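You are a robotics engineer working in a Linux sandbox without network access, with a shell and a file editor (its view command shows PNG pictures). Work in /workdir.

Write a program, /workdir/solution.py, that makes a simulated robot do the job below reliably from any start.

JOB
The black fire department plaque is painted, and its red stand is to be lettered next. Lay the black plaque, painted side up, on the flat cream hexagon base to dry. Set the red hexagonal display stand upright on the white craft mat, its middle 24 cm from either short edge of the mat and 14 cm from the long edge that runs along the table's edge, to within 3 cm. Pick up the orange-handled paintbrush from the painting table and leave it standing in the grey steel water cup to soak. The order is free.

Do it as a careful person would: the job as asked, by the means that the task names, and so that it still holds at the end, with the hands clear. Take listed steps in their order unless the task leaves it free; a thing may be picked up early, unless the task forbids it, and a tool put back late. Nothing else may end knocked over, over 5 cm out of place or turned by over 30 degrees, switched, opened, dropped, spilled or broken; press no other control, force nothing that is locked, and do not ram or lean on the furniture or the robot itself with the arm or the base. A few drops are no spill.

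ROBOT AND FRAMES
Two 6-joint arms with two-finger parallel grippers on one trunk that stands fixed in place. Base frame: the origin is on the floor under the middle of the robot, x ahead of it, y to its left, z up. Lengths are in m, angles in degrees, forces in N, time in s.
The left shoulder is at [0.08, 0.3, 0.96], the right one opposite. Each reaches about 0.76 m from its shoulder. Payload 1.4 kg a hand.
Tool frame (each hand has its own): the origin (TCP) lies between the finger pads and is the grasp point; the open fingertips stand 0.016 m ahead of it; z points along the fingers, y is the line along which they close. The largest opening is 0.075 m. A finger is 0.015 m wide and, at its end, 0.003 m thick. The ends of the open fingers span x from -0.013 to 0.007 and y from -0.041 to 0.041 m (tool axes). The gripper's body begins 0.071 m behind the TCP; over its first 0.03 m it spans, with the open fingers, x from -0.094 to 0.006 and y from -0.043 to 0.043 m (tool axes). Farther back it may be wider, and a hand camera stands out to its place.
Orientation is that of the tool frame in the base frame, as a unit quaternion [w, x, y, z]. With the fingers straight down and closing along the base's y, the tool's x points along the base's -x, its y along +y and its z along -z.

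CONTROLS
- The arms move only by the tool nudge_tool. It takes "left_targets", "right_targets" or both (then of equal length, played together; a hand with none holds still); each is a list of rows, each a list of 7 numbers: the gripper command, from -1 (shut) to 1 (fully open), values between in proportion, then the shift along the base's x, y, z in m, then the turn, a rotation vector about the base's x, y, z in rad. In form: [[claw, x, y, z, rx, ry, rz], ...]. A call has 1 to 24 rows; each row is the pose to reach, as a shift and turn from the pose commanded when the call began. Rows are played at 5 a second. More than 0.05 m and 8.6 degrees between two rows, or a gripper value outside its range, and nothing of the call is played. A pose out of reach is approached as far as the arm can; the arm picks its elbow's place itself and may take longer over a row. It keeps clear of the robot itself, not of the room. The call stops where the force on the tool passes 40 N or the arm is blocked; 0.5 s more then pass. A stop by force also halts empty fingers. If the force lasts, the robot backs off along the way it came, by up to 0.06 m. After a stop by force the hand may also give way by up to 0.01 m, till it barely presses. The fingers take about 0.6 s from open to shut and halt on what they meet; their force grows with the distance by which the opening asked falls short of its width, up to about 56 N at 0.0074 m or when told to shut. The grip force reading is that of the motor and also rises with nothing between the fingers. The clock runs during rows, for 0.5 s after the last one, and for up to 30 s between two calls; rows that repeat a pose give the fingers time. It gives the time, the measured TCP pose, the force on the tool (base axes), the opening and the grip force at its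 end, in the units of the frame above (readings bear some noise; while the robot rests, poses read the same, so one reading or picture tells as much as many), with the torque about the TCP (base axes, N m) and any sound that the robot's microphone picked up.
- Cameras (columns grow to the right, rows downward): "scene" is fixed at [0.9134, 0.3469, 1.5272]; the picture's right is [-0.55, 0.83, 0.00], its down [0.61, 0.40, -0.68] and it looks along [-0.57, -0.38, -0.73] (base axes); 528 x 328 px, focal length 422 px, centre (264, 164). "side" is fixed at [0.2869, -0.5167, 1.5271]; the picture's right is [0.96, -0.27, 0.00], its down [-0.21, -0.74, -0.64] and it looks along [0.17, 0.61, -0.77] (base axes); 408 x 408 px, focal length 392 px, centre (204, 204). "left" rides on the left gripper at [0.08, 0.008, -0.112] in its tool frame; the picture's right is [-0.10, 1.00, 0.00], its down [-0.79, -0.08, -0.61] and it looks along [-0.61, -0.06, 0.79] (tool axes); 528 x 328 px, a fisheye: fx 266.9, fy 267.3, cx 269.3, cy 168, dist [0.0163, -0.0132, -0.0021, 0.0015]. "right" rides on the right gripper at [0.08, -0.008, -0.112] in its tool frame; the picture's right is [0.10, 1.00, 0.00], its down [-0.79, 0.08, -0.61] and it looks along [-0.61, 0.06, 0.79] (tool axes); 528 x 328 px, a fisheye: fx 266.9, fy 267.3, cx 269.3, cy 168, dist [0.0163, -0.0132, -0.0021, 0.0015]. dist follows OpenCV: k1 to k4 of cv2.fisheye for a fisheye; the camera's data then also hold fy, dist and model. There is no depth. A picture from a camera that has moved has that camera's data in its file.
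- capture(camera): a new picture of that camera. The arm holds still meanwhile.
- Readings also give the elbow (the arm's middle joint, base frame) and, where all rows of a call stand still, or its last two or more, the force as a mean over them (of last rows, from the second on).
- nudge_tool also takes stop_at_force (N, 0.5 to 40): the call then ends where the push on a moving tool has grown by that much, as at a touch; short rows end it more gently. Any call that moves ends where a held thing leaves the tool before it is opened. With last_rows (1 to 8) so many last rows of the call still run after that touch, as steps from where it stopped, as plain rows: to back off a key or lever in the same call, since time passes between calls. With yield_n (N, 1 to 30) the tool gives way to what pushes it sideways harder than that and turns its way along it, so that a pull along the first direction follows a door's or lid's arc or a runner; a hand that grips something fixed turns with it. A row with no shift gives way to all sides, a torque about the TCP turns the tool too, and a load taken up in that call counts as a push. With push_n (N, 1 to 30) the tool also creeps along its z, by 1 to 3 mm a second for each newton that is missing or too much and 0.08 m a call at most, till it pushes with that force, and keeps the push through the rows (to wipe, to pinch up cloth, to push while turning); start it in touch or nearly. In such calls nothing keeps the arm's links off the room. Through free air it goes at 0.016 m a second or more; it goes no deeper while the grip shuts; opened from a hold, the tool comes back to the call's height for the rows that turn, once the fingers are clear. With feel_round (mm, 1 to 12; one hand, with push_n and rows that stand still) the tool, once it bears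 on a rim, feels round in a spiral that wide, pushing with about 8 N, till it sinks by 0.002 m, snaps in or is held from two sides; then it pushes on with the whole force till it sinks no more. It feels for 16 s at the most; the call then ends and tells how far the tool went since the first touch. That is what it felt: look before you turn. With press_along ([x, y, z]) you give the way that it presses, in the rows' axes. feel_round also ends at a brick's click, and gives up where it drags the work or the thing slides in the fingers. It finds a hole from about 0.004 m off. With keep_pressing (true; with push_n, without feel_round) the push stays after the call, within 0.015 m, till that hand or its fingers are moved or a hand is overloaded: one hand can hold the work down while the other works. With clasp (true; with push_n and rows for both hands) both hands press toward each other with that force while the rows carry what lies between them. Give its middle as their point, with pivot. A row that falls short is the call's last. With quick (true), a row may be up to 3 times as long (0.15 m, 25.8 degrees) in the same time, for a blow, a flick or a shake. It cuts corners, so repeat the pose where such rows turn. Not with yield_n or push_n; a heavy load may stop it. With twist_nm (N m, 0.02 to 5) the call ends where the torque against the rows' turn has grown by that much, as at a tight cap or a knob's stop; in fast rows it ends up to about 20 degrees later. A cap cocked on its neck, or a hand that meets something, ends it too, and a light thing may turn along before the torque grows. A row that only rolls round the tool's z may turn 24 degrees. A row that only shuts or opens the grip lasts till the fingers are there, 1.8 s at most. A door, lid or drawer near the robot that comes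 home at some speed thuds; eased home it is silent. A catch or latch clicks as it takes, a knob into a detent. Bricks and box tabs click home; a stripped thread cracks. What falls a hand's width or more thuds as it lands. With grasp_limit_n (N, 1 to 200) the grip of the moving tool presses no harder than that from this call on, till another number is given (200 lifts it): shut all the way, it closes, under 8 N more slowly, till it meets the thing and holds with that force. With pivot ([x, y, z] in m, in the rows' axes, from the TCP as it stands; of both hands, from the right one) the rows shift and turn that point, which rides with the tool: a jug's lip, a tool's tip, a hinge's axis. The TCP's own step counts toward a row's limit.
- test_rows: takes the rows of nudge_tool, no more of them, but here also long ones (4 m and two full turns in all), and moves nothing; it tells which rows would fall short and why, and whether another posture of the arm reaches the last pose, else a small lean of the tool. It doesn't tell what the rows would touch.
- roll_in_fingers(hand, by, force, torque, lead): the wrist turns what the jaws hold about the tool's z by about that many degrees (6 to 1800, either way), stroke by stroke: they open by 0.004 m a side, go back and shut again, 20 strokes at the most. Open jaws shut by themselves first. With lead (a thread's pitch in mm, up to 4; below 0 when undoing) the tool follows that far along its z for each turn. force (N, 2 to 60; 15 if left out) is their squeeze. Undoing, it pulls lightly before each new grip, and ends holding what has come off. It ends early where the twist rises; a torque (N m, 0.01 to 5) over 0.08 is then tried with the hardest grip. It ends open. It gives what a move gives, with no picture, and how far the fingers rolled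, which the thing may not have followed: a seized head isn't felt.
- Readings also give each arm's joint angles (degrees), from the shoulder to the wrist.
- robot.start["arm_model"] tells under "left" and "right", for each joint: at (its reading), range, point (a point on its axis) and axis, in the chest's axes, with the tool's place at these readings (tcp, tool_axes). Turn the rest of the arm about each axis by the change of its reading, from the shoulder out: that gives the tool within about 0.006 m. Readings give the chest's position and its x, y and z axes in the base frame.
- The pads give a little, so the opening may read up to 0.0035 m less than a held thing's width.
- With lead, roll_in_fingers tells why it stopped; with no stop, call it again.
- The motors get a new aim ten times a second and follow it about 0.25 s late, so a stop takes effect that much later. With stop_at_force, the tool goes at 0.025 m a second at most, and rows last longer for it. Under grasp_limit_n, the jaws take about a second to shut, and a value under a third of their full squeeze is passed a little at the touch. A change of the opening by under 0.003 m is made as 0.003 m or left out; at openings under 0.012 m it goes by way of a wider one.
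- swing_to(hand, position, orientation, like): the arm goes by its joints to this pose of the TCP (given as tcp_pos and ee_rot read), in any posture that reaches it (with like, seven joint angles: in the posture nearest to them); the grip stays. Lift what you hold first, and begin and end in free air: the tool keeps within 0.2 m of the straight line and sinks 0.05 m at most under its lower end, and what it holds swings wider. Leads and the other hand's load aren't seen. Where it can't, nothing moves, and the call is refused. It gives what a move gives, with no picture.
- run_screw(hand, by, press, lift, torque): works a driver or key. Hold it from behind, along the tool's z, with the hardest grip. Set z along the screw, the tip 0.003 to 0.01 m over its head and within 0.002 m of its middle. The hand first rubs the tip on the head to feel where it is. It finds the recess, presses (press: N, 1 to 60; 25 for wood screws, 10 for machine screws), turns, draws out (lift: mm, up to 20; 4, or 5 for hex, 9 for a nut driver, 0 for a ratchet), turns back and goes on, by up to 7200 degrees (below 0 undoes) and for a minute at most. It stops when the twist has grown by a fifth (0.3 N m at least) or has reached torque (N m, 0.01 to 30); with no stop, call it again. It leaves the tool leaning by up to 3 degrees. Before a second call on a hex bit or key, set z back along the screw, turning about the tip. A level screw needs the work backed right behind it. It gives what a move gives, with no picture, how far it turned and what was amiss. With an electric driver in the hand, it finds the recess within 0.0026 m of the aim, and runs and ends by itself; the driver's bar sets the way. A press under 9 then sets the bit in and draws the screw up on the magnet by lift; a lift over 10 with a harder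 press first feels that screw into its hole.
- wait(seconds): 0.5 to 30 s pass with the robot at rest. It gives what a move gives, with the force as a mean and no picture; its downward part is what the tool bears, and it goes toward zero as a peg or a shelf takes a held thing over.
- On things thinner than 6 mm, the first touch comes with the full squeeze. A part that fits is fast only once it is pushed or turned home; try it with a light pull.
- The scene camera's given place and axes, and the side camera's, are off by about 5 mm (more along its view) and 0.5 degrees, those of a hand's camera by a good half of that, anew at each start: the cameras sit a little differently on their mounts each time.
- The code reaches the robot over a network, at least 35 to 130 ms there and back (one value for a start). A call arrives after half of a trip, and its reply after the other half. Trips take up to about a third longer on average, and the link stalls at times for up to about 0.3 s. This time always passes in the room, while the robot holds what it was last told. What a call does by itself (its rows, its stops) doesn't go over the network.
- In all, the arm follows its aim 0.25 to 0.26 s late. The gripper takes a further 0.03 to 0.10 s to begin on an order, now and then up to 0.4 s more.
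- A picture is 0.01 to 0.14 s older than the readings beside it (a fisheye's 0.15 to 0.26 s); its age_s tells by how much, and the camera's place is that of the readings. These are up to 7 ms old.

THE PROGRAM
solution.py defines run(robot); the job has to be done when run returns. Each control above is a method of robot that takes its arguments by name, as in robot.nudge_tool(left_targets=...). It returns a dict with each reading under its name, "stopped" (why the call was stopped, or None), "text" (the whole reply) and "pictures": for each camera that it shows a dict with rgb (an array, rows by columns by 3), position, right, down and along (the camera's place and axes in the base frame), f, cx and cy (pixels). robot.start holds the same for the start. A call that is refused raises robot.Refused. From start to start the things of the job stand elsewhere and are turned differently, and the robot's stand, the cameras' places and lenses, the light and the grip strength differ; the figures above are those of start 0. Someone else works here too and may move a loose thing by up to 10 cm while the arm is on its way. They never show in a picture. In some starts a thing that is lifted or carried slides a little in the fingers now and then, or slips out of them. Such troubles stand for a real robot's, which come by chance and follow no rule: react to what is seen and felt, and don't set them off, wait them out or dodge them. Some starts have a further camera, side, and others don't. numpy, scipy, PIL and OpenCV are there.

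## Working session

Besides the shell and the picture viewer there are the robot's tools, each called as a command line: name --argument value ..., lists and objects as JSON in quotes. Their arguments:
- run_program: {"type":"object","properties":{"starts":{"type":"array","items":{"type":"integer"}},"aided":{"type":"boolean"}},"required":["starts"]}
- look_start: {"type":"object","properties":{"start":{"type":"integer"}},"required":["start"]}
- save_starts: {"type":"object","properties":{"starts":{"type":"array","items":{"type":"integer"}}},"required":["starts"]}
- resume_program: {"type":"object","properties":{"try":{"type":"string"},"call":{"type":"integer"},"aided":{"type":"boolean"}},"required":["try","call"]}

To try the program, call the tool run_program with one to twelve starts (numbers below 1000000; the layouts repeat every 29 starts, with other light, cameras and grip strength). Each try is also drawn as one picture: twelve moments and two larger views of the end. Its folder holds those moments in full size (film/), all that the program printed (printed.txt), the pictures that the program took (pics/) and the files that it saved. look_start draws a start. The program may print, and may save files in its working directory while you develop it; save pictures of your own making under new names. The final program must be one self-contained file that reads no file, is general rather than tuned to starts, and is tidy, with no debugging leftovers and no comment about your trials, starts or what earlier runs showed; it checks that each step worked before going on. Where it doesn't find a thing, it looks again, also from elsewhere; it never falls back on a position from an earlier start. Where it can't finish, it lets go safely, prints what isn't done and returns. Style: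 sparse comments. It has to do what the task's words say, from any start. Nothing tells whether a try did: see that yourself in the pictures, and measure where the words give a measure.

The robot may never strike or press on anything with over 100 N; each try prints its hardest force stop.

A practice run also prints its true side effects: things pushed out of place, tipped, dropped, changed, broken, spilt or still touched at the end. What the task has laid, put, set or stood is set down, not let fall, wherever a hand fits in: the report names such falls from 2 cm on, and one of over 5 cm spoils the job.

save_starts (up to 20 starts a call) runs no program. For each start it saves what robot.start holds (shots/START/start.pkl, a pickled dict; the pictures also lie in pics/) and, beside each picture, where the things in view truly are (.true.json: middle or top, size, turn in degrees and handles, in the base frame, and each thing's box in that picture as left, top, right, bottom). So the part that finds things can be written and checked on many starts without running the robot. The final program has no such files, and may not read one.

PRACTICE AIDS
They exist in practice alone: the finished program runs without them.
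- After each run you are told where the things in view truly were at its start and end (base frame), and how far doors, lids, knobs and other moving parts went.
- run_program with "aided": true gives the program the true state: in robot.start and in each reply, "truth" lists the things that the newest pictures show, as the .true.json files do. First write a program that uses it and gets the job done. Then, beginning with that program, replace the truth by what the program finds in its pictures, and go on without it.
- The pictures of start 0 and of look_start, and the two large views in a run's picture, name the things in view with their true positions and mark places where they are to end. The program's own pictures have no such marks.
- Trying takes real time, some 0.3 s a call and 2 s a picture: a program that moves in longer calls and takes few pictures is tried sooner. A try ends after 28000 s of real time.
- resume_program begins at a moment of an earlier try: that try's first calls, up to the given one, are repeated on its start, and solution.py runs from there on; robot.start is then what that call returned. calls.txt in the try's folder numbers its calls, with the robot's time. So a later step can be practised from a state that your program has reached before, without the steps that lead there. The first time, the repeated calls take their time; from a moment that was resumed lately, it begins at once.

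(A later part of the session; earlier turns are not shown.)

run_program --starts '[20,21,22,23,24,25,26,27,28]' --aided true

```text
start 20: the program ran to its end; ended at 267 s after 184 calls; force stops 0; side effects: none; picture: runs/013_start20/film.png
truly, at the start (base frame, m): black plaque middle [0.432, -0.026, 0.764], turned -107.0 degrees; bare hexagon base middle [0.559, 0.092, 0.769], turned -45.0 degrees; red display stand middle [0.466, 0.223, 0.799], turned -36.0 degrees; craft mat top [0.41, 0.057, 0.762], turned -45.0 degrees; round brush middle [0.569, -0.037, 0.766], turned 46.0 degrees; steel water cup middle [0.651, -0.305, 0.805], turned 110.0 degrees; crumpled paper towel middle [0.354, 0.291, 0.772], its own corners [[0.37, 0.269, 0.77], [0.377, 0.302, 0.769], [0.335, 0.311, 0.764], [0.33, 0.281, 0.769]], 57% lying open; used paper towel middle [0.399, 0.355, 0.772], its own corners [[0.432, 0.347, 0.767], [0.404, 0.386, 0.773], [0.374, 0.373, 0.763], [0.389, 0.327, 0.766]], 71% lying open; monkey bust middle [0.498, 0.343, 0.806], turned -45.0 degrees; black bottle cap middle [0.462, 0.36, 0.766], turned -45.0 degrees; rescue worker figure middle [0.467, 0.419, 0.792], turned -45.0 degrees; paint palette middle [0.315, 0.174, 0.767], turned -24.0 degrees; tape scrap middle [0.53, -0.237, 0.762], its own corners [[0.518, -0.255, 0.76], [0.551, -0.232, 0.762], [0.543, -0.22, 0.762], [0.51, -0.242, 0.76]], 100% lying open; explorer figure middle [0.555, 0.326, 0.791], turned -45.0 degrees; bottle cap middle [0.587, 0.281, 0.831], turned -129.0 degrees; thinner bottle middle [0.587, 0.281, 0.794], turned -129.0 degrees
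truly, at the end (base frame, m): black plaque middle [0.557, 0.098, 0.778], turned -46.0 degrees; bare hexagon base middle [0.558, 0.095, 0.769], turned -45.0 degrees; red display stand middle [0.412, 0.054, 0.799], turned -64.0 degrees; craft mat top [0.41, 0.057, 0.762], turned -45.0 degrees; round brush middle [0.666, -0.319, 0.836], turned 132.0 degrees; steel water cup middle [0.651, -0.305, 0.805], turned 109.0 degrees; crumpled paper towel middle [0.354, 0.291, 0.772], its own corners [[0.37, 0.269, 0.77], [0.377, 0.302, 0.769], [0.335, 0.311, 0.764], [0.33, 0.281, 0.769]], 57% lying open; used paper towel middle [0.399, 0.355, 0.772], its own corners [[0.432, 0.347, 0.767], [0.404, 0.386, 0.773], [0.374, 0.373, 0.763], [0.389, 0.327, 0.766]], 71% lying open; paint palette middle [0.315, 0.174, 0.767], turned -24.0 degrees; monkey bust middle [0.498, 0.343, 0.806], turned -45.0 degrees; black bottle cap middle [0.462, 0.36, 0.766], turned -45.0 degrees; rescue worker figure middle [0.467, 0.419, 0.792], turned -45.0 degrees; bottle cap middle [0.587, 0.281, 0.831], turned -129.0 degrees; tape scrap middle [0.53, -0.237, 0.762], its own corners [[0.518, -0.255, 0.76], [0.551, -0.232, 0.762], [0.543, -0.22, 0.762], [0.51, -0.242, 0.76]], 100% lying open; explorer figure middle [0.555, 0.326, 0.791], turned -45.0 degrees; bottle cap middle [0.579, 0.398, 0.827], turned -75.0 degrees
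Trouble: the brush is not where it was
MOVED brush during brush 111 [-141.4  -56.6   69.     0.     0. ]

start 21: the program ran to its end; ended at 215 s after 157 calls; force stops 0; side effects: none; picture: runs/013_start21/film.png
truly, at the start (base frame, m): black plaque middle [0.353, 0.073, 0.764], turned 179.0 degrees; bare hexagon base middle [0.554, 0.107, 0.769], turned -135.0 degrees; red display stand middle [0.437, 0.248, 0.799], turned -49.0 degrees; craft mat top [0.375, 0.092, 0.762], turned -45.0 degrees; round brush middle [0.452, -0.015, 0.766], turned -167.0 degrees; steel water cup middle [0.652, -0.191, 0.805], turned -131.0 degrees; monkey bust middle [0.462, 0.379, 0.806], turned -45.0 degrees; crumpled paper towel middle [0.318, 0.326, 0.772], its own corners [[0.335, 0.304, 0.77], [0.342, 0.338, 0.769], [0.3, 0.346, 0.764], [0.295, 0.316, 0.769]], 57% lying open; used paper towel middle [0.364, 0.39, 0.772], its own corners [[0.397, 0.382, 0.767], [0.369, 0.421, 0.773], [0.339, 0.408, 0.763], [0.353, 0.362, 0.766]], 71% lying open; black bottle cap middle [0.427, 0.395, 0.766], turned -45.0 degrees; bottle cap middle [0.551, 0.316, 0.831], turned -129.0 degrees; explorer figure middle [0.519, 0.361, 0.791], turned -45.0 degrees; thinner bottle middle [0.551, 0.316, 0.794], turned -129.0 degrees; tape scrap middle [0.495, -0.202, 0.762], its own corners [[0.483, -0.219, 0.76], [0.516, -0.196, 0.762], [0.507, -0.184, 0.762], [0.474, -0.207, 0.76]], 100% lying open; nozzle cap middle [0.58, 0.238, 0.891], turned -100.0 degrees; rescue worker figure middle [0.431, 0.454, 0.792], turned -45.0 degrees
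truly, at the end (base frame, m): black plaque middle [0.554, 0.114, 0.778], turned 146.0 degrees; bare hexagon base middle [0.555, 0.109, 0.769], turned -136.0 degrees; red display stand middle [0.377, 0.087, 0.799], turned -75.0 degrees; craft mat top [0.375, 0.092, 0.762], turned -45.0 degrees; round brush middle [0.672, -0.186, 0.836], turned -159.0 degrees; steel water cup middle [0.652, -0.191, 0.805], turned -131.0 degrees; crumpled paper towel middle [0.318, 0.326, 0.772], its own corners [[0.335, 0.304, 0.77], [0.342, 0.338, 0.769], [0.3, 0.346, 0.764], [0.295, 0.316, 0.769]], 57% lying open; paint palette middle [0.28, 0.209, 0.767], turned -24.0 degrees; used paper towel middle [0.364, 0.39, 0.772], its own corners [[0.397, 0.382, 0.767], [0.369, 0.421, 0.773], [0.339, 0.408, 0.763], [0.353, 0.362, 0.766]], 71% lying open; monkey bust middle [0.462, 0.379, 0.806], turned -45.0 degrees; black bottle cap middle [0.427, 0.395, 0.766], turned -45.0 degrees; rescue worker figure middle [0.431, 0.454, 0.792], turned -45.0 degrees; bottle cap middle [0.551, 0.316, 0.831], turned -129.0 degrees; nozzle cap middle [0.58, 0.238, 0.891], turned -100.0 degrees; explorer figure middle [0.519, 0.361, 0.791], turned -45.0 degrees; tape scrap middle [0.495, -0.202, 0.762], its own corners [[0.483, -0.219, 0.76], [0.516, -0.196, 0.762], [0.507, -0.184, 0.762], [0.474, -0.207, 0.76]], 100% lying open
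MOVED plaque during plaque 30 [22.6 96.2  1.   0.   0. ]
BADSEE [30 47s] spot plaque v13/1 0.54 (true 0.00 other 0.54) err [ -7.8 -33.8  -0.   -1.7]  
Trouble: the plaque is not where it was
BADSEE [114 159s] spot brush v40/2 0.49 (true 0.00 other 0.49) err [-27.6 -51.   13.6  -0. ]  
BADSEE [117 161s] spot brush v42/2 0.46 (true 0.00 other 0.46) err [-10.9 -52.8  11.2   0. ]  
BADSEE [153 207s] spot brush v54/2 0.46 (true 0.00 other 0.46) err [-27.6 -51.   13.6  -0. ]

start 22: the program ran to its end; ended at 322 s after 227 calls; force stops 0; side effects: none; picture: runs/013_start22/film.png
truly, at the start (base frame, m): black plaque middle [0.376, 0.13, 0.764], turned -75.0 degrees; bare hexagon base middle [0.523, 0.198, 0.769], turned -45.0 degrees; red display stand middle [0.43, 0.329, 0.799], turned -36.0 degrees; craft mat top [0.375, 0.163, 0.762], turned -45.0 degrees; round brush middle [0.47, 0.063, 0.766], turned -159.0 degrees; steel water cup middle [0.636, -0.227, 0.805], turned 58.0 degrees; crumpled paper towel middle [0.318, 0.397, 0.772], its own corners [[0.335, 0.375, 0.77], [0.342, 0.408, 0.769], [0.3, 0.417, 0.764], [0.295, 0.387, 0.769]], 57% lying open; paint palette middle [0.28, 0.28, 0.767], turned -24.0 degrees; nozzle cap middle [0.58, 0.309, 0.891], turned -100.0 degrees; bottle cap middle [0.551, 0.387, 0.831], turned -129.0 degrees; monkey bust middle [0.462, 0.45, 0.806], turned -45.0 degrees; bottle cap middle [0.576, 0.268, 0.824], turned -133.0 degrees; water squeeze bottle middle [0.58, 0.309, 0.819], turned -100.0 degrees; used paper towel middle [0.364, 0.461, 0.772], its own corners [[0.397, 0.453, 0.767], [0.369, 0.492, 0.773], [0.339, 0.479, 0.763], [0.353, 0.433, 0.766]], 71% lying open; thinner bottle middle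 [0.551, 0.387, 0.794], turned -129.0 degrees; yellow paint bottle middle [0.576, 0.268, 0.79], turned -133.0 degrees
truly, at the end (base frame, m): black plaque middle [0.525, 0.2, 0.778], turned -163.0 degrees; bare hexagon base middle [0.524, 0.198, 0.769], turned -45.0 degrees; red display stand middle [0.379, 0.161, 0.799], turned -65.0 degrees; craft mat top [0.375, 0.163, 0.762], turned -45.0 degrees; round brush middle [0.65, -0.241, 0.837], turned 137.0 degrees; steel water cup middle [0.636, -0.227, 0.805], turned 58.0 degrees; paint palette middle [0.28, 0.28, 0.767], turned -24.0 degrees; crumpled paper towel middle [0.318, 0.397, 0.772], its own corners [[0.335, 0.375, 0.77], [0.342, 0.408, 0.769], [0.3, 0.417, 0.764], [0.295, 0.387, 0.769]], 57% lying open; used paper towel middle [0.364, 0.461, 0.772], its own corners [[0.397, 0.453, 0.767], [0.369, 0.492, 0.773], [0.339, 0.479, 0.763], [0.353, 0.433, 0.766]], 71% lying open; monkey bust middle [0.462, 0.45, 0.806], turned -45.0 degrees; black bottle cap middle [0.427, 0.466, 0.766], turned -45.0 degrees; nozzle cap middle [0.58, 0.309, 0.891], turned -100.0 degrees; bottle cap middle [0.551, 0.387, 0.831], turned -129.0 degrees; bottle cap middle [0.576, 0.268, 0.824], turned -133.0 degrees; rescue worker figure middle [0.431, 0.525, 0.792], turned -45.0 degrees; water squeeze bottle middle [0.58, 0.309, 0.819], turned -100.0 degrees
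Trouble: the left arm was stopped: stopped in row 7 (left hand): the held thing left the tool; the commanded pose is now the measured one
MOVED plaque during plaque 46 [  8.5  12.7 -10.    0.    0. ]
Trouble: the left arm was stopped: stopped in row 12 (left hand): the held thing left the tool; the commanded pose is now the measured one
MOVED plaque during plaque 68 [ 23.3  47.4 -30.    0.    0. ]
Trouble: the brush is not where it was
MOVED brush during brush 152 [-103.2  -62.2  314.     0.     0. ]
Trouble: the right arm was stopped: it fell short

start 23: the program ran to its end; ended at 254 s after 183 calls; force stops 0; side effects: none; picture: runs/013_start23/film.png
truly, at the start (base frame, m): black plaque middle [0.426, 0.098, 0.764], turned -142.0 degrees; bare hexagon base middle [0.523, 0.127, 0.769], turned -45.0 degrees; red display stand middle [0.43, 0.258, 0.799], turned -36.0 degrees; craft mat top [0.375, 0.092, 0.762], turned -45.0 degrees; round brush middle [0.513, 0.005, 0.766], turned 100.0 degrees; steel water cup middle [0.687, -0.18, 0.805], turned -119.0 degrees; monkey bust middle [0.462, 0.379, 0.806], turned -45.0 degrees; crumpled paper towel middle [0.318, 0.326, 0.772], its own corners [[0.335, 0.304, 0.77], [0.342, 0.338, 0.769], [0.3, 0.346, 0.764], [0.295, 0.316, 0.769]], 57% lying open; used paper towel middle [0.364, 0.39, 0.772], its own corners [[0.397, 0.382, 0.767], [0.369, 0.421, 0.773], [0.339, 0.408, 0.763], [0.353, 0.362, 0.766]], 71% lying open; black bottle cap middle [0.427, 0.395, 0.766], turned -45.0 degrees; bottle cap middle [0.551, 0.316, 0.831], turned -129.0 degrees; explorer figure middle [0.519, 0.361, 0.791], turned -45.0 degrees; thinner bottle middle [0.551, 0.316, 0.794], turned -129.0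 degrees; tape scrap middle [0.495, -0.202, 0.762], its own corners [[0.483, -0.219, 0.76], [0.516, -0.196, 0.762], [0.507, -0.184, 0.762], [0.474, -0.207, 0.76]], 100% lying open; paint palette middle [0.28, 0.209, 0.767], turned -24.0 degrees; nozzle cap middle [0.58, 0.238, 0.891], turned -100.0 degrees
truly, at the end (base frame, m): black plaque middle [0.522, 0.13, 0.778], turned -164.0 degrees; bare hexagon base middle [0.528, 0.129, 0.769], turned -45.0 degrees; red display stand middle [0.372, 0.09, 0.799], turned -66.0 degrees; craft mat top [0.375, 0.092, 0.762], turned -45.0 degrees; round brush middle [0.705, -0.191, 0.836], turned 143.0 degrees; steel water cup middle [0.687, -0.18, 0.805], turned -119.0 degrees; crumpled paper towel middle [0.318, 0.326, 0.772], its own corners [[0.335, 0.304, 0.77], [0.342, 0.338, 0.769], [0.3, 0.346, 0.764], [0.295, 0.316, 0.769]], 57% lying open; paint palette middle [0.28, 0.209, 0.767], turned -24.0 degrees; used paper towel middle [0.364, 0.39, 0.772], its own corners [[0.397, 0.382, 0.767], [0.369, 0.421, 0.773], [0.339, 0.408, 0.763], [0.353, 0.362, 0.766]], 71% lying open; monkey bust middle [0.462, 0.379, 0.806], turned -45.0 degrees; black bottle cap middle [0.427, 0.395, 0.766], turned -45.0 degrees; rescue worker figure middle [0.431, 0.454, 0.792], turned -45.0 degrees; bottle cap middle [0.551, 0.316, 0.831], turned -129.0 degrees; tape scrap middle [0.495, -0.202, 0.762], its own corners [[0.483, -0.219, 0.76], [0.516, -0.196, 0.762], [0.507, -0.184, 0.762], [0.474, -0.207, 0.76]], 100% lying open; explorer figure middle [0.519, 0.361, 0.791], turned -45.0 degrees; nozzle cap middle [0.58, 0.238, 0.891], turned -100.0 degrees
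MOVED brush during brush 94 [ -53.  -102.5   15.     0.     0. ]
Trouble: the left arm was stopped: stopped in row 7 (left hand): the held thing left the tool; the commanded pose is now the measured one
MOVED stand during stand 144 [ 22.6 -33.9  -6.    0.    0. ]

start 24: the program ran to its end; ended at 220 s after 147 calls; force stops 0; side effects: none; picture: runs/013_start24/film.png
truly, at the start (base frame, m): black plaque middle [0.376, 0.031, 0.764], turned 86.0 degrees; bare hexagon base middle [0.494, 0.156, 0.769], turned -51.0 degrees; red display stand middle [0.43, 0.258, 0.799], turned -36.0 degrees; craft mat top [0.375, 0.092, 0.762], turned -45.0 degrees; round brush middle [0.441, -0.049, 0.766], turned 39.0 degrees; steel water cup middle [0.568, -0.23, 0.805], turned 35.0 degrees; monkey bust middle [0.462, 0.379, 0.806], turned -45.0 degrees; crumpled paper towel middle [0.318, 0.326, 0.772], its own corners [[0.335, 0.304, 0.77], [0.342, 0.338, 0.769], [0.3, 0.346, 0.764], [0.295, 0.316, 0.769]], 57% lying open; used paper towel middle [0.364, 0.39, 0.772], its own corners [[0.397, 0.382, 0.767], [0.369, 0.421, 0.773], [0.339, 0.408, 0.763], [0.353, 0.362, 0.766]], 71% lying open; black bottle cap middle [0.427, 0.395, 0.766], turned -45.0 degrees; bottle cap middle [0.551, 0.316, 0.831], turned -129.0 degrees; explorer figure middle [0.519, 0.361, 0.791], turned -45.0 degrees; thinner bottle middle [0.551, 0.316, 0.794], turned -129.0 degrees; tape scrap middle [0.495, -0.202, 0.762], its own corners [[0.483, -0.219, 0.76], [0.516, -0.196, 0.762], [0.507, -0.184, 0.762], [0.474, -0.207, 0.76]], 100% lying open; paint palette middle [0.28, 0.209, 0.767], turned -24.0 degrees; nozzle cap middle [0.58, 0.238, 0.891], turned -100.0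 degrees
truly, at the end (base frame, m): black plaque middle [0.495, 0.156, 0.778], turned 15.0 degrees; bare hexagon base middle [0.494, 0.156, 0.769], turned -51.0 degrees; red display stand middle [0.38, 0.087, 0.799], turned -66.0 degrees; craft mat top [0.375, 0.092, 0.762], turned -45.0 degrees; round brush middle [0.571, -0.251, 0.836], turned 82.0 degrees; steel water cup middle [0.568, -0.23, 0.805], turned 35.0 degrees; crumpled paper towel middle [0.318, 0.326, 0.772], its own corners [[0.335, 0.304, 0.77], [0.342, 0.338, 0.769], [0.3, 0.346, 0.764], [0.295, 0.316, 0.769]], 57% lying open; paint palette middle [0.28, 0.209, 0.767], turned -24.0 degrees; used paper towel middle [0.364, 0.39, 0.772], its own corners [[0.397, 0.382, 0.767], [0.369, 0.421, 0.773], [0.339, 0.408, 0.763], [0.353, 0.362, 0.766]], 71% lying open; monkey bust middle [0.462, 0.379, 0.806], turned -45.0 degrees; black bottle cap middle [0.427, 0.395, 0.766], turned -45.0 degrees; rescue worker figure middle [0.431, 0.454, 0.792], turned -45.0 degrees; bottle cap middle [0.551, 0.316, 0.831], turned -129.0 degrees; nozzle cap middle [0.58, 0.238, 0.891], turned -100.0 degrees; tape scrap middle [0.495, -0.202, 0.762], its own corners [[0.483, -0.219, 0.76], [0.516, -0.196, 0.762], [0.507, -0.184, 0.762], [0.474, -0.207, 0.76]], 100% lying open; explorer figure middle [0.519, 0.361, 0.791], turned -45.0 degrees

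start 25: the program ran to its end; ended at 258 s after 172 calls; force stops 0; side effects: none; picture: runs/013_start25/film.png
truly, at the start (base frame, m): black plaque middle [0.445, 0.071, 0.764], turned -148.0 degrees; bare hexagon base middle [0.583, 0.13, 0.769], turned -88.0 degrees; red display stand middle [0.501, 0.258, 0.799], turned -36.0 degrees; craft mat top [0.445, 0.092, 0.762], turned -45.0 degrees; round brush middle [0.583, -0.021, 0.766], turned -140.0 degrees; steel water cup middle [0.698, -0.268, 0.805], turned 159.0 degrees; crumpled paper towel middle [0.389, 0.326, 0.772], its own corners [[0.406, 0.304, 0.77], [0.412, 0.338, 0.769], [0.371, 0.346, 0.764], [0.365, 0.316, 0.769]], 57% lying open; used paper towel middle [0.435, 0.39, 0.772], its own corners [[0.468, 0.382, 0.767], [0.439, 0.421, 0.773], [0.41, 0.408, 0.763], [0.424, 0.362, 0.766]], 71% lying open; paint palette middle [0.35, 0.209, 0.767], turned -24.0 degrees; monkey bust middle [0.533, 0.379, 0.806], turned -45.0 degrees; black bottle cap middle [0.498, 0.395, 0.766], turned -45.0 degrees; rescue worker figure middle [0.502, 0.454, 0.792], turned -45.0 degrees; explorer figure middle [0.59, 0.361, 0.791], turned -45.0 degrees; bottle cap middle [0.622, 0.316, 0.831], turned -129.0 degrees; tape scrap middle [0.566, -0.202, 0.762], its own corners [[0.553, -0.219, 0.76], [0.587, -0.196, 0.762], [0.578, -0.184, 0.762], [0.545, -0.207, 0.76]], 100% lying open; thinner bottle middle [0.622, 0.316, 0.794], turned -129.0 degrees
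truly, at the end (base frame, m): black plaque middle [0.585, 0.134, 0.778], turned -74.0 degrees; bare hexagon base middle [0.584, 0.133, 0.769], turned -88.0 degrees; red display stand middle [0.444, 0.092, 0.799], turned -54.0 degrees; craft mat top [0.445, 0.092, 0.762], turned -45.0 degrees; round brush middle [0.714, -0.255, 0.836], turned -134.0 degrees; steel water cup middle [0.698, -0.268, 0.805], turned 159.0 degrees; crumpled paper towel middle [0.389, 0.326, 0.772], its own corners [[0.406, 0.304, 0.77], [0.412, 0.338, 0.769], [0.371, 0.346, 0.764], [0.365, 0.316, 0.769]], 57% lying open; paint palette middle [0.35, 0.209, 0.767], turned -24.0 degrees; used paper towel middle [0.435, 0.39, 0.772], its own corners [[0.468, 0.382, 0.767], [0.439, 0.421, 0.773], [0.41, 0.408, 0.763], [0.424, 0.362, 0.766]], 71% lying open; monkey bust middle [0.533, 0.379, 0.806], turned -45.0 degrees; black bottle cap middle [0.498, 0.395, 0.766], turned -45.0 degrees; rescue worker figure middle [0.502, 0.454, 0.792], turned -45.0 degrees; tape scrap middle [0.566, -0.202, 0.762], its own corners [[0.553, -0.219, 0.76], [0.587, -0.196, 0.762], [0.578, -0.184, 0.762], [0.545, -0.207, 0.76]], 100% lying open; bottle cap middle [0.622, 0.316, 0.831], turned -129.0 degrees; explorer figure middle [0.59, 0.361, 0.791], turned -45.0 degrees; nozzle cap middle [0.651, 0.238, 0.891], turned -100.0 degrees
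MOVED brush during brush 93 [-140.7  -87.    75.     0.     0. ]
MOVED stand during stand 133 [ 41.  -48.1   1.    0.    0. ]
Trouble: the stand is not where it was

start 26: the program ran to its end; ended at 256 s after 174 calls; force stops 0; side effects: none; picture: runs/013_start26/film.png
truly, at the start (base frame, m): black plaque middle [0.447, 0.041, 0.764], turned -14.0 degrees; bare hexagon base middle [0.551, 0.104, 0.769], turned 145.0 degrees; red display stand middle [0.43, 0.258, 0.799], turned -36.0 degrees; craft mat top [0.375, 0.092, 0.762], turned -45.0 degrees; round brush middle [0.482, -0.05, 0.766], turned -128.0 degrees; steel water cup middle [0.66, -0.205, 0.805], turned 131.0 degrees; monkey bust middle [0.462, 0.379, 0.806], turned -45.0 degrees; crumpled paper towel middle [0.318, 0.326, 0.772], its own corners [[0.335, 0.304, 0.77], [0.342, 0.338, 0.769], [0.3, 0.346, 0.764], [0.295, 0.316, 0.769]], 57% lying open; used paper towel middle [0.364, 0.39, 0.772], its own corners [[0.397, 0.382, 0.767], [0.369, 0.421, 0.773], [0.339, 0.408, 0.763], [0.353, 0.362, 0.766]], 71% lying open; black bottle cap middle [0.427, 0.395, 0.766], turned -45.0 degrees; bottle cap middle [0.551, 0.316, 0.831], turned -129.0 degrees; explorer figure middle [0.519, 0.361, 0.791], turned -45.0 degrees; thinner bottle middle [0.551, 0.316, 0.794], turned -129.0 degrees; tape scrap middle [0.495, -0.202, 0.762], its own corners [[0.483, -0.219, 0.76], [0.516, -0.196, 0.762], [0.507, -0.184, 0.762], [0.474, -0.207, 0.76]], 100% lying open; paint palette middle [0.28, 0.209, 0.767], turned -24.0 degrees; rescue worker figure middle [0.431, 0.454, 0.792], turned -45.0 degrees
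truly, at the end (base frame, m): black plaque middle [0.553, 0.108, 0.778], turned 125.0 degrees; bare hexagon base middle [0.55, 0.109, 0.769], turned 144.0 degrees; red display stand middle [0.375, 0.089, 0.799], turned -66.0 degrees; craft mat top [0.375, 0.092, 0.762], turned -45.0 degrees; round brush middle [0.677, -0.192, 0.836], turned -136.0 degrees; steel water cup middle [0.66, -0.205, 0.805], turned 131.0 degrees; crumpled paper towel middle [0.318, 0.326, 0.772], its own corners [[0.335, 0.304, 0.77], [0.342, 0.338, 0.769], [0.3, 0.346, 0.764], [0.295, 0.316, 0.769]], 57% lying open; paint palette middle [0.28, 0.209, 0.767], turned -24.0 degrees; used paper towel middle [0.364, 0.39, 0.772], its own corners [[0.397, 0.382, 0.767], [0.369, 0.421, 0.773], [0.339, 0.408, 0.763], [0.353, 0.362, 0.766]], 71% lying open; monkey bust middle [0.462, 0.379, 0.806], turned -45.0 degrees; black bottle cap middle [0.427, 0.395, 0.766], turned -45.0 degrees; rescue worker figure middle [0.431, 0.454, 0.792], turned -45.0 degrees; bottle cap middle [0.551, 0.316, 0.831], turned -129.0 degrees; nozzle cap middle [0.58, 0.238, 0.891], turned -100.0 degrees; explorer figure middle [0.519, 0.361, 0.791], turned -45.0 degrees; tape scrap middle [0.495, -0.202, 0.762], its own corners [[0.483, -0.219, 0.76], [0.516, -0.196, 0.762], [0.507, -0.184, 0.762], [0.474, -0.207, 0.76]], 100% lying open
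MOVED brush during brush 98 [-106.8   -6.4   24.     0.     0. ]

start 27: the program ran to its end; ended at 215 s after 144 calls; force stops 0; side effects: none; picture: runs/013_start27/film.png
truly, at the start (base frame, m): black plaque middle [0.383, 0.18, 0.764], turned -1.0 degrees; bare hexagon base middle [0.496, 0.215, 0.769], turned 99.0 degrees; red display stand middle [0.43, 0.329, 0.799], turned -36.0 degrees; craft mat top [0.375, 0.163, 0.762], turned -45.0 degrees; round brush middle [0.431, 0.019, 0.766], turned 55.0 degrees; steel water cup middle [0.633, -0.165, 0.805], turned 81.0 degrees; crumpled paper towel middle [0.318, 0.397, 0.772], its own corners [[0.335, 0.375, 0.77], [0.342, 0.408, 0.769], [0.3, 0.417, 0.764], [0.295, 0.387, 0.769]], 57% lying open; paint palette middle [0.28, 0.28, 0.767], turned -24.0 degrees; nozzle cap middle [0.58, 0.309, 0.891], turned -100.0 degrees; bottle cap middle [0.551, 0.387, 0.831], turned -129.0 degrees; monkey bust middle [0.462, 0.45, 0.806], turned -45.0 degrees; bottle cap middle [0.576, 0.268, 0.824], turned -133.0 degrees; water squeeze bottle middle [0.58, 0.309, 0.819], turned -100.0 degrees; used paper towel middle [0.364, 0.461, 0.772], its own corners [[0.397, 0.453, 0.767], [0.369, 0.492, 0.773], [0.339, 0.479, 0.763], [0.353, 0.433, 0.766]], 71% lying open; thinner bottle middle [0.551, 0.387, 0.794], turned -129.0 degrees; black bottle cap middle [0.427, 0.466, 0.766], turned -45.0 degrees
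truly, at the end (base frame, m): black plaque middle [0.496, 0.217, 0.778], turned 15.0 degrees; bare hexagon base middle [0.496, 0.215, 0.769], turned 99.0 degrees; red display stand middle [0.381, 0.16, 0.799], turned -56.0 degrees; craft mat top [0.375, 0.163, 0.762], turned -45.0 degrees; round brush middle [0.631, -0.185, 0.836], turned 81.0 degrees; steel water cup middle [0.633, -0.165, 0.805], turned 80.0 degrees; paint palette middle [0.28, 0.28, 0.767], turned -24.0 degrees; crumpled paper towel middle [0.318, 0.397, 0.772], its own corners [[0.335, 0.375, 0.77], [0.342, 0.408, 0.769], [0.3, 0.417, 0.764], [0.295, 0.387, 0.769]], 57% lying open; used paper towel middle [0.364, 0.461, 0.772], its own corners [[0.397, 0.453, 0.767], [0.369, 0.492, 0.773], [0.339, 0.479, 0.763], [0.353, 0.433, 0.766]], 71% lying open; monkey bust middle [0.462, 0.45, 0.806], turned -45.0 degrees; nozzle cap middle [0.58, 0.309, 0.891], turned -100.0 degrees; black bottle cap middle [0.427, 0.466, 0.766], turned -45.0 degrees; bottle cap middle [0.551, 0.387, 0.831], turned -129.0 degrees; bottle cap middle [0.576, 0.268, 0.824], turned -133.0 degrees; water squeeze bottle middle [0.58, 0.309, 0.819], turned -100.0 degrees; thinner bottle middle [0.551, 0.387, 0.794], turned -129.0 degrees

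start 28: the program ran to its end; ended at 283 s after 195 calls; force stops 1, the hardest at 40 N; side effects: none; picture: runs/013_start28/film.png
truly, at the start (base frame, m): black plaque middle [0.432, -0.093, 0.764], turned 176.0 degrees; bare hexagon base middle [0.578, 0.085, 0.769], turned 51.0 degrees; red display stand middle [0.472, 0.211, 0.799], turned -54.0 degrees; craft mat top [0.445, 0.021, 0.762], turned -45.0 degrees; round brush middle [0.555, -0.078, 0.766], turned -137.0 degrees; steel water cup middle [0.618, -0.216, 0.805], turned -127.0 degrees; crumpled paper towel middle [0.389, 0.255, 0.772], its own corners [[0.406, 0.234, 0.77], [0.412, 0.267, 0.769], [0.371, 0.276, 0.764], [0.365, 0.246, 0.769]], 57% lying open; used paper towel middle [0.435, 0.32, 0.772], its own corners [[0.468, 0.311, 0.767], [0.439, 0.35, 0.773], [0.41, 0.337, 0.763], [0.424, 0.291, 0.766]], 71% lying open; monkey bust middle [0.533, 0.308, 0.806], turned -45.0 degrees; black bottle cap middle [0.498, 0.325, 0.766], turned -45.0 degrees; rescue worker figure middle [0.502, 0.384, 0.792], turned -45.0 degrees; paint palette middle [0.35, 0.138, 0.767], turned -24.0 degrees; tape scrap middle [0.566, -0.272, 0.762], its own corners [[0.553, -0.29, 0.76], [0.587, -0.267, 0.762], [0.578, -0.255, 0.762], [0.545, -0.278, 0.76]], 100% lying open; explorer figure middle [0.59, 0.29, 0.791], turned -45.0 degrees; bottle cap middle [0.614, 0.363, 0.827], turned -75.0 degrees; bottle cap middle [0.622, 0.245, 0.831], turned -129.0 degrees
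truly, at the end (base frame, m): black plaque middle [0.581, 0.084, 0.778], turned -75.0 degrees; bare hexagon base middle [0.578, 0.087, 0.769], turned 50.0 degrees; red display stand middle [0.441, 0.017, 0.799], turned -85.0 degrees; craft mat top [0.445, 0.021, 0.762], turned -45.0 degrees; round brush middle [0.634, -0.203, 0.836], turned -133.0 degrees; steel water cup middle [0.618, -0.216, 0.805], turned -127.0 degrees; crumpled paper towel middle [0.389, 0.255, 0.772], its own corners [[0.406, 0.234, 0.77], [0.412, 0.267, 0.769], [0.371, 0.276, 0.764], [0.365, 0.246, 0.769]], 57% lying open; used paper towel middle [0.435, 0.32, 0.772], its own corners [[0.468, 0.311, 0.767], [0.439, 0.35, 0.773], [0.41, 0.337, 0.763], [0.424, 0.291, 0.766]], 71% lying open; paint palette middle [0.35, 0.138, 0.767], turned -24.0 degrees; monkey bust middle [0.533, 0.308, 0.806], turned -45.0 degrees; black bottle cap middle [0.498, 0.325, 0.766], turned -45.0 degrees; rescue worker figure middle [0.502, 0.384, 0.792], turned -45.0 degrees; tape scrap middle [0.566, -0.272, 0.762], its own corners [[0.553, -0.29, 0.76], [0.587, -0.267, 0.762], [0.578, -0.255, 0.762], [0.545, -0.278, 0.76]], 100% lying open; bottle cap middle [0.614, 0.363, 0.827], turned -75.0 degrees; explorer figure middle [0.59, 0.29, 0.791], turned -45.0 degrees; bottle cap middle [0.622, 0.245, 0.831], turned -129.0 degrees
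MOVED plaque during plaque 33 [ 0. 58. -2.  0.  0.]
Trouble: the plaque is not where it was
SWAY [90 136s] [-2.7 -9.1  2.2  0.1 -0.1  0.2]
SWAY [92 138s] [-3.1 -8.9  2.1  0.  -0.1  0.2]
SWAY [94 140s] [-3.1 -8.9  2.   0.  -0.1  0.2]
Trouble: the right arm was stopped: stopped in row 5 (right hand): the force on the tool passed its limit at 40 N (the readings are from after the stop); the commanded pose is now the measured one
SWAY [104 155s] [-0.2 -4.7  3.1  0.7 -0.3  0.4]
```

```bash
cd /workdir && python tools/summ.py 013; echo; sed -n '/PLAN brush/,/PLAN stand/p' runs/013_start28/log.txt | cut -c1-220 | grep -v ' down ' | head -90
```

```text
013_start20 pla 0.45/0.31/3 bas 0.28/0.15/1 sta 0.32/0.12/3 cup 0.36/0.29/2 bru 0.33/0.36/6 | brr3.65 brr3.72 | z 2 -1 0 0 0 -0 -3 -2 1
      Trouble: the brush is not where it was
      MOVED brush during brush 111 [-141.4  -56.6   69.     0.     0. ]
013_start21 pla 0.38/0.54/35 bas 0.14/0.20/2 sta 0.30/0.13/4 cup 0.28/0.31/8 bru 0.44/0.49/60 | plr1.08 | z 1 -1 0 2 -2 -0
      MOVED plaque during plaque 30 [22.6 96.2  1.   0.   0. ]
      BADSEE [30 47s] spot plaque v13/1 0.54 (true 0.00 other 0.54) err [ -7.8 -33.8  -0.   -1.7]  
      Trouble: the plaque is not where it was
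      [53 79s] INHAND plaque v21 0.24 seen-true [ 6.7 -4.8 -0.4] exp-true [ 0.2 -3.1 -0.4] tilt true 1.0 seen 0.5 exp 0.5
      BADSEE [114 159s] spot brush v40/2 0.49 (true 0.00 other 0.49) err [-27.6 -51.   13.6  -0. ]  
      BADSEE [117 161s] spot brush v42/2 0.46 (true 0.00 other 0.46) err [-10.9 -52.8  11.2   0. ]  
      BADSEE [153 207s] spot brush v54/2 0.46 (true 0.00 other 0.46) err [-27.6 -51.   13.6  -0. ]  
013_start22 pla 0.46/0.35/3 bas 0.25/0.15/2 sta 0.33/0.12/4 cup 0.28/0.29/6 bru 0.38/0.35/5 | | z -0 -0 0 1 1 -0 -1 -10 -1 -0
      Trouble: the left arm was stopped: stopped in row 7 (left hand): the held thing left the tool; the commanded pose is now the measured one
      MOVED plaque during plaque 46 [  8.5  12.7 -10.    0.    0. ]
      Trouble: the left arm was stopped: stopped in row 12 (left hand): the held thing left the tool; the commanded pose is now the measured one
      MOVED plaque during plaque 68 [ 23.3  47.4 -30.    0.    0. ]
      Trouble: the brush is not where it was
      MOVED brush during brush 152 [-103.2  -62.2  314.     0.     0. ]
      Trouble: the right arm was stopped: it fell short
013_start23 pla 0.49/0.36/3 bas 0.31/0.14/2 sta 0.34/0.14/3 cup 0.20/0.29/8 bru 0.38/0.35/7 | | z -1 0 0 1 -1 1 -1 -1 2
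      MOVED brush during brush 94 [ -53.  -102.5   15.     0.     0. ]
      [110 157s] spot cup v32/2 0.20 (true 0.20 other 0.21) err [-2.7 -7.3 -0.   0. ] UNSEEN 
      Trouble: the left arm was stopped: stopped in row 7 (left hand): the held thing left the tool; the commanded pose is now the measured one
      MOVED stand during stand 144 [ 22.6 -33.9  -6.    0.    0. ]
013_start24 pla 0.43/0.34/3 bas 0.30/0.19/3 sta 0.34/0.15/3 cup 0.44/0.44/3 bru 0.43/0.39/7 | | z -0 0 1 -3 -1 0
013_start25 pla 0.47/0.29/2 bas 0.29/0.14/2 sta 0.31/0.12/2 cup 0.21/0.34/4 bru 0.43/0.37/4 | brr2.47 | z -0 -0 -0 2 -0 0 -1 1
      MOVED brush during brush 93 [-140.7  -87.    75.     0.     0. ]
      [119 177s] spot cup v34/2 0.21 (true 0.22 other 0.15) err [ 0.5  2.3 -0.   0. ] UNSEEN 
      MOVED stand during stand 133 [ 41.  -48.1   1.    0.    0. ]
      Trouble: the stand is not where it was
013_start26 pla 0.48/0.34/2 bas 0.26/0.15/1 sta 0.33/0.13/3 cup 0.25/0.32/5 bru 0.40/0.37/7 | brr1.38 | z -0 0 -0 0 -0 -5 -2 -0
      MOVED brush during brush 98 [-106.8   -6.4   24.     0.     0. ]
013_start27 pla 0.39/0.32/2 bas 0.27/0.15/2 sta 0.34/0.12/3 cup 0.48/0.31/3 bru 0.44/0.38/4 | | z -0 1 1 -2 -2 -1
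013_start28 pla 0.43/0.31/3 bas 0.32/0.18/2 sta 0.33/0.11/2 cup 0.22/0.34/5 bru 0.39/0.37/9 | | z -0 -0 -2 -1 -2 -4 0
      MOVED plaque during plaque 33 [ 0. 58. -2.  0.  0.]
      Trouble: the plaque is not where it was
      SWAY [90 136s] [-2.7 -9.1  2.2  0.1 -0.1  0.2]
      SWAY [92 138s] [-3.1 -8.9  2.1  0.  -0.1  0.2]
      SWAY [94 140s] [-3.1 -8.9  2.   0.  -0.1  0.2]
      Trouble: the right arm was stopped: stopped in row 5 (right hand): the force on the tool passed its limit at 40 N (the readings are from after the sto
      SWAY [104 155s] [-0.2 -4.7  3.1  0.7 -0.3  0.4]

[79 124s] PLAN brush 0.73 right lean 20 B to [288.5 -38.9  84.8]
[81 127s] look#31 r placed 351/468 innov [ 0.6 -3.7 -0.1  0.2 -0.1 -0.1] res [ 0.2 -2.2  0.1  0.1 -0.1 -0. ]
[81 127s] spot brush v31/1 0.41 (true 0.42 other 0.33) err [-0.4 -1.6  0.5  0.4]  
        marks [ 50.3 -50.3]
[83 129s] look#32 r placed 310/425 innov [-0.1 -4.1  0.2  0.1 -0.1 -0.1] res [ 0.1 -2.8  0.5  0.  -0.1 -0. ]
[83 129s] spot brush v32/1 0.43 (true 0.43 other 0.33) err [ 0.1 -0.8  0.5  0.4]  
        marks [ 53.2 -53.2]
[84 130s] send r 3 [ 7.2  2.8 12.8  0.7 -2.4  0. ] [-9.6, -5.7, 2.0] None {}
[85 132s] send r 3 [-4.   0.   8.1 -0.1  0.4  0.1] [-11.1, -8.0, 1.9] None {}
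[87 134s] send r 2 [ 0.8  2.  14.4  0.3 -0.5  0.2] [6.8, 3.7, 5.5] None {}
[88 135s] send r 2 [-0.1  0.5 17.2  0.1 -0.3  0. ] [9.2, 5.1, 5.0] None {}
[89 136s] send r 2 [-0.4  0.8 21.3  0.2 -0.4  0.2] [-5.0, -2.5, 6.6] None {}
[89 136s] at goal [-1.8 -5.6 -1.7 -1.4  0.4 -0.1]
SWAY [90 136s] [-2.7 -9.1  2.2  0.1 -0.1  0.2]
[90 136s] look#33 r placed 287/390 innov [-3.2 -9.3  2.   0.1 -0.1  0.2] res [-2.7 -9.1  2.2  0.1 -0.1  0.2]
SWAY [92 138s] [-3.1 -8.9  2.1  0.  -0.1  0.2]
[92 138s] look#34 r placed 288/390 innov [-3.6 -9.2  2.   0.1 -0.1  0.2] res [-3.1 -8.9  2.1  0.  -0.1  0.2]
SWAY [94 140s] [-3.1 -8.9  2.   0.  -0.1  0.2]
[94 140s] look#35 r placed 288/390 innov [-3.6 -9.2  1.9  0.1 -0.1  0.2] res [-3.1 -8.9  2.   0.  -0.1  0.2]
[95 141s] spot brush v35/1 0.44 (true 0.44 other 0.36) err [ 0.4 -1.8  0.5  0.6]  
        marks [ 68.2 -68.2]
[96 144s] send r 3 [ 3.7  2.2 21.7  0.6 -1.5 -0.1] [0.0, -0.2, 6.0] None {}
[96 144s] opening 6.8
[97 146s] send r 5 [-1.5 -2.3  0.8 -0.3 -0.2 -0.3] [-7.5, -4.1, -0.8] stopped in row 5 (right hand): the force on the tool passed its limit at 40 N (the readings are from after the stop); the commanded pose is now the me
Trouble: the right arm was stopped: stopped in row 5 (right hand): the force on the tool passed its limit at 40 N (the readings are from after the stop); the commanded pose is now the measured one
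[103 155s] send r 6 [ 8.5  5.  10.5  0.6 -2.3  0.5] [8.2, 4.5, 2.5] None {}
      truth: brush now [142.3 -18.2 -92.    4.    0. ] was [147.3 -13.2 -92.    4.    0. ]
SWAY [104 155s] [-0.2 -4.7  3.1  0.7 -0.3  0.4]
[104 155s] look#36 r placed 241/568 innov [-0.2 -4.3  3.7  0.8 -0.3  0.4] res [-0.2 -4.7  3.1  0.7 -0.3  0.4]
[106 157s] look#37 r placed 446/571 innov [-1.2  1.8 -0.8  0.3  0.   0.3] res [-0.7  0.7 -0.5  0.2  0.   0.2]
[107 157s] spot brush v38/2 0.43 (true 0.43 other 0.31) err [ 0.7 -4.7  0.5  0. ]  
        marks [ 51.7 -51.2]
[107 157s] way up brush None
[109 160s] look#39 r placed 292/373 innov [-0.4  1.5 -0.3  0.4  0.2  0.2] res [-0.3  0.5 -0.4  0.3  0.1  0.2]
[110 160s] spot cup v40/2 0.45 (true 0.45 other 0.32) err [-2.5 -1.9 -0.   0. ]  
[110 160s] way up cup None
[110 160s] PLAN brush 0.59 right lean 20 B to [286.9 -44.5  84.8]
[111 163s] send r 9 [ 7.1  0.5 16.9  1.  -2.6 -0.5] [-5.6, -3.0, 0.0] None {}
[112 163s] look#41 r placed 349/471 innov [ 1.9 -2.5 -0.   0.  -0.2 -0.2] res [ 0.9 -1.6  0.   0.1 -0.1 -0.1]
[112 163s] spot brush v41/1 0.42 (true 0.42 other 0.33) err [-1.3 -2.6  0.5  0.4]  
        marks [ 22.5 -22.5]
[113 165s] send r 6 [ 5.3 -1.3 19.2  1.  -2.8 -0.1] [-3.5, -1.6, -0.9] None {}
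[114 165s] look#42 r placed 322/437 innov [ 0.8 -1.6  0.9 -0.  -0.1  0. ] res [ 0.7 -1.   0.7 -0.  -0.1  0. ]
[114 165s] spot brush v42/1 0.44 (true 0.44 other 0.35) err [-0.7 -2.3  0.5  0.3]  
        marks [ 53.5 -53.5]
[115 166s] send r 3 [ 6.   0.1 15.9  1.1 -2.3  0.4] [-14.1, -7.2, 0.0] None {}
[116 168s] send r 2 [ 3.8  0.2  3.3  0.5 -1.   0.3] [11.3, 4.3, -1.1] None {}
[118 170s] send r 3 [ 5.7  3.5 16.9  1.  -2.4  0.3] [-1.2, -1.4, 0.3] None {}
[119 171s] send r 3 [ 7.9  4.2 19.3  1.2 -2.9  0.3] [-0.6, -0.8, 1.1] None {}
[120 172s] send r 2 [ 8.5  4.6 22.1  1.3 -3.1  0.3] [-0.5, 0.3, 3.0] None {}
[121 174s] send r 2 [ 6.8  4.2 19.1  0.9 -2.6  0.4] [-8.2, -4.5, 0.4] None {}
[122 175s] send r 2 [ 7.6  4.3 18.3  1.1 -2.7  0.4] [2.5, 0.3, 1.1] None {}
[123 176s] send r 2 [ 7.9  4.5 22.   1.1 -2.7  0.4] [10.7, 5.2, 4.3] None {}
[123 176s] at goal [ 0.9  1.9 -0.8  0.3 -0.1  0.1]
[124 176s] look#43 r placed 284/391 innov [-1.2 -2.8  1.2 -0.2 -0.1  0.2] res [-0.5 -2.   1.2 -0.1 -0.1  0.1]
[124 176s] spot brush v43/1 0.45 (true 0.45 other 0.37) err [ 0.8 -1.7  0.5  0.3]  
        marks [ 67.7 -67.7]
[125 179s] send r 3 [ 8.7  5.3 22.2  1.5 -3.   0.1] [7.3, 3.8, 2.3] None {}
[125 179s] opening 6.4
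[126 180s] opening 6.4
[126 180s] PLAN brush 0.5 right lean 21 B to [286.9 -44.5  84.8]
[127 186s] send r 24 [ 6.3  5.5 18.9  0.9 -2.4 -0.8] [0.3, 1.1, 2.1] None {}
[127 186s] opening 6.4
[127 186s] watch left 0.62
      truth: brush now [285.2 -30.9 -89.  221.   70. ] was [142.3 -18.2 -92.    4.    0. ]
[129 190s] look#44 l NOT 0/88 innov [0. 0. 0. 0. 0. 0.] res [0. 0. 0. 0. 0. 0.]
[130 190s] INHAND brush v45 0.30 seen-true [-2.1 -1.9  1. ] exp-true [ 3.8 -7.2 -1.3] tilt true 70.0 seen 70.2 exp 70.2
[130 190s] spot cup v45/2 0.26 (true 0.26 other 0.23) err [ 3.3  2.2 -0.   0. ]  
[131 192s] send r 4 [ 6.3  4.  16.   1.5 -2.3 -0.7] [-5.5, 0.5, 1.6] None {}
[132 194s] send r 6 [ 6.7  2.3 19.3  1.5 -2.2 -0.5] [-0.5, -0.4, 1.9] None {}
[133 196s] send r 6 [ 7.4  2.2 18.1  1.1 -2.6 -0.8] [-1.1, 0.6, 1.3] None {}
[134 197s] send r 3 [ 5.2  4.1 17.   1.6 -2.1 -0.6] [-7.7, 1.1, 2.8] None {}
[135 198s] send r 3 [ 7.3  4.7 11.8  1.7 -1.9 -0.1] [2.6, -0.9, -0.6] None {}
[137 201s] send r 3 [ 3.7  4.  15.1  1.2 -1.7 -0.5] [-3.9, -0.1, 2.6] None {}
[140 205s] send r 3 [ 4.9  4.8 14.   1.5 -1.5 -0.5] [1.0, -0.1, -0.6] None {}
[143 209s] send r 2 [ 5.5  4.4 15.7  1.3 -1.8 -0.4] [-0.7, 0.6, 1.8] None {}
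[144 210s] send r 2 [ 5.3  4.6 16.7  1.3 -1.8 -0.4] [-1.1, -0.4, 2.1] None {}
[145 211s] send r 2 [ 5.3  4.7 19.4  1.2 -2.2 -0.4] [-2.1, 0.4, 2.5] None {}
[146 212s] send r 2 [ 5.4  4.2 22.6  1.2 -2.8 -0.5] [-7.9, 0.8, 5.1] None {}
[146 212s] at goal [ 0.9  0.4 -2.4  1.2 -1.   0.1]
[146 212s] opening 6.4
      truth: brush now [297.2 -38.7 -90.   86.   68. ] was [285.2 -30.9 -89.  221.   70. ]
[147 212s] look#46 l NOT 0/88 innov [0. 0. 0. 0. 0. 0.] res [0. 0. 0. 0. 0. 0.]
[148 212s] spot cup v47/2 0.22 (true 0.22 other 0.24) err [ 3.9  2.4 -0.   0. ]  
[149 214s] send r 3 [ 5.3  4.4 19.1  1.4 -2.5 -0.4] [-2.4, 0.8, 2.6] None {}
[150 215s] send r 3 [ 5.3  4.4 19.1  1.4 -2.5 -0.4] [-2.6, 0.5, 2.2] None {}
[154 227s] send r 16 [ 4.4  3.  11.6 -0.1 -2.2  0.5] [-10.7, -3.2, -5.8] None {}
      truth: brush now [291.5 -45.7 -88.   74.   53. ] was [297.2 -38.7 -90.   86.   68. ]
[155 227s] look#48 r placed 303/380 innov [-1.9 -1.1 -4.  -0.2  0.8  0. ] res [-0.3 -0.3 -3.3 -0.1  0.7  0. ]
[156 227s] spot brush v49/2 0.39 (true 0.39 other 0.15) err [ 1.8  7.6  5.3 -0. ]  
```

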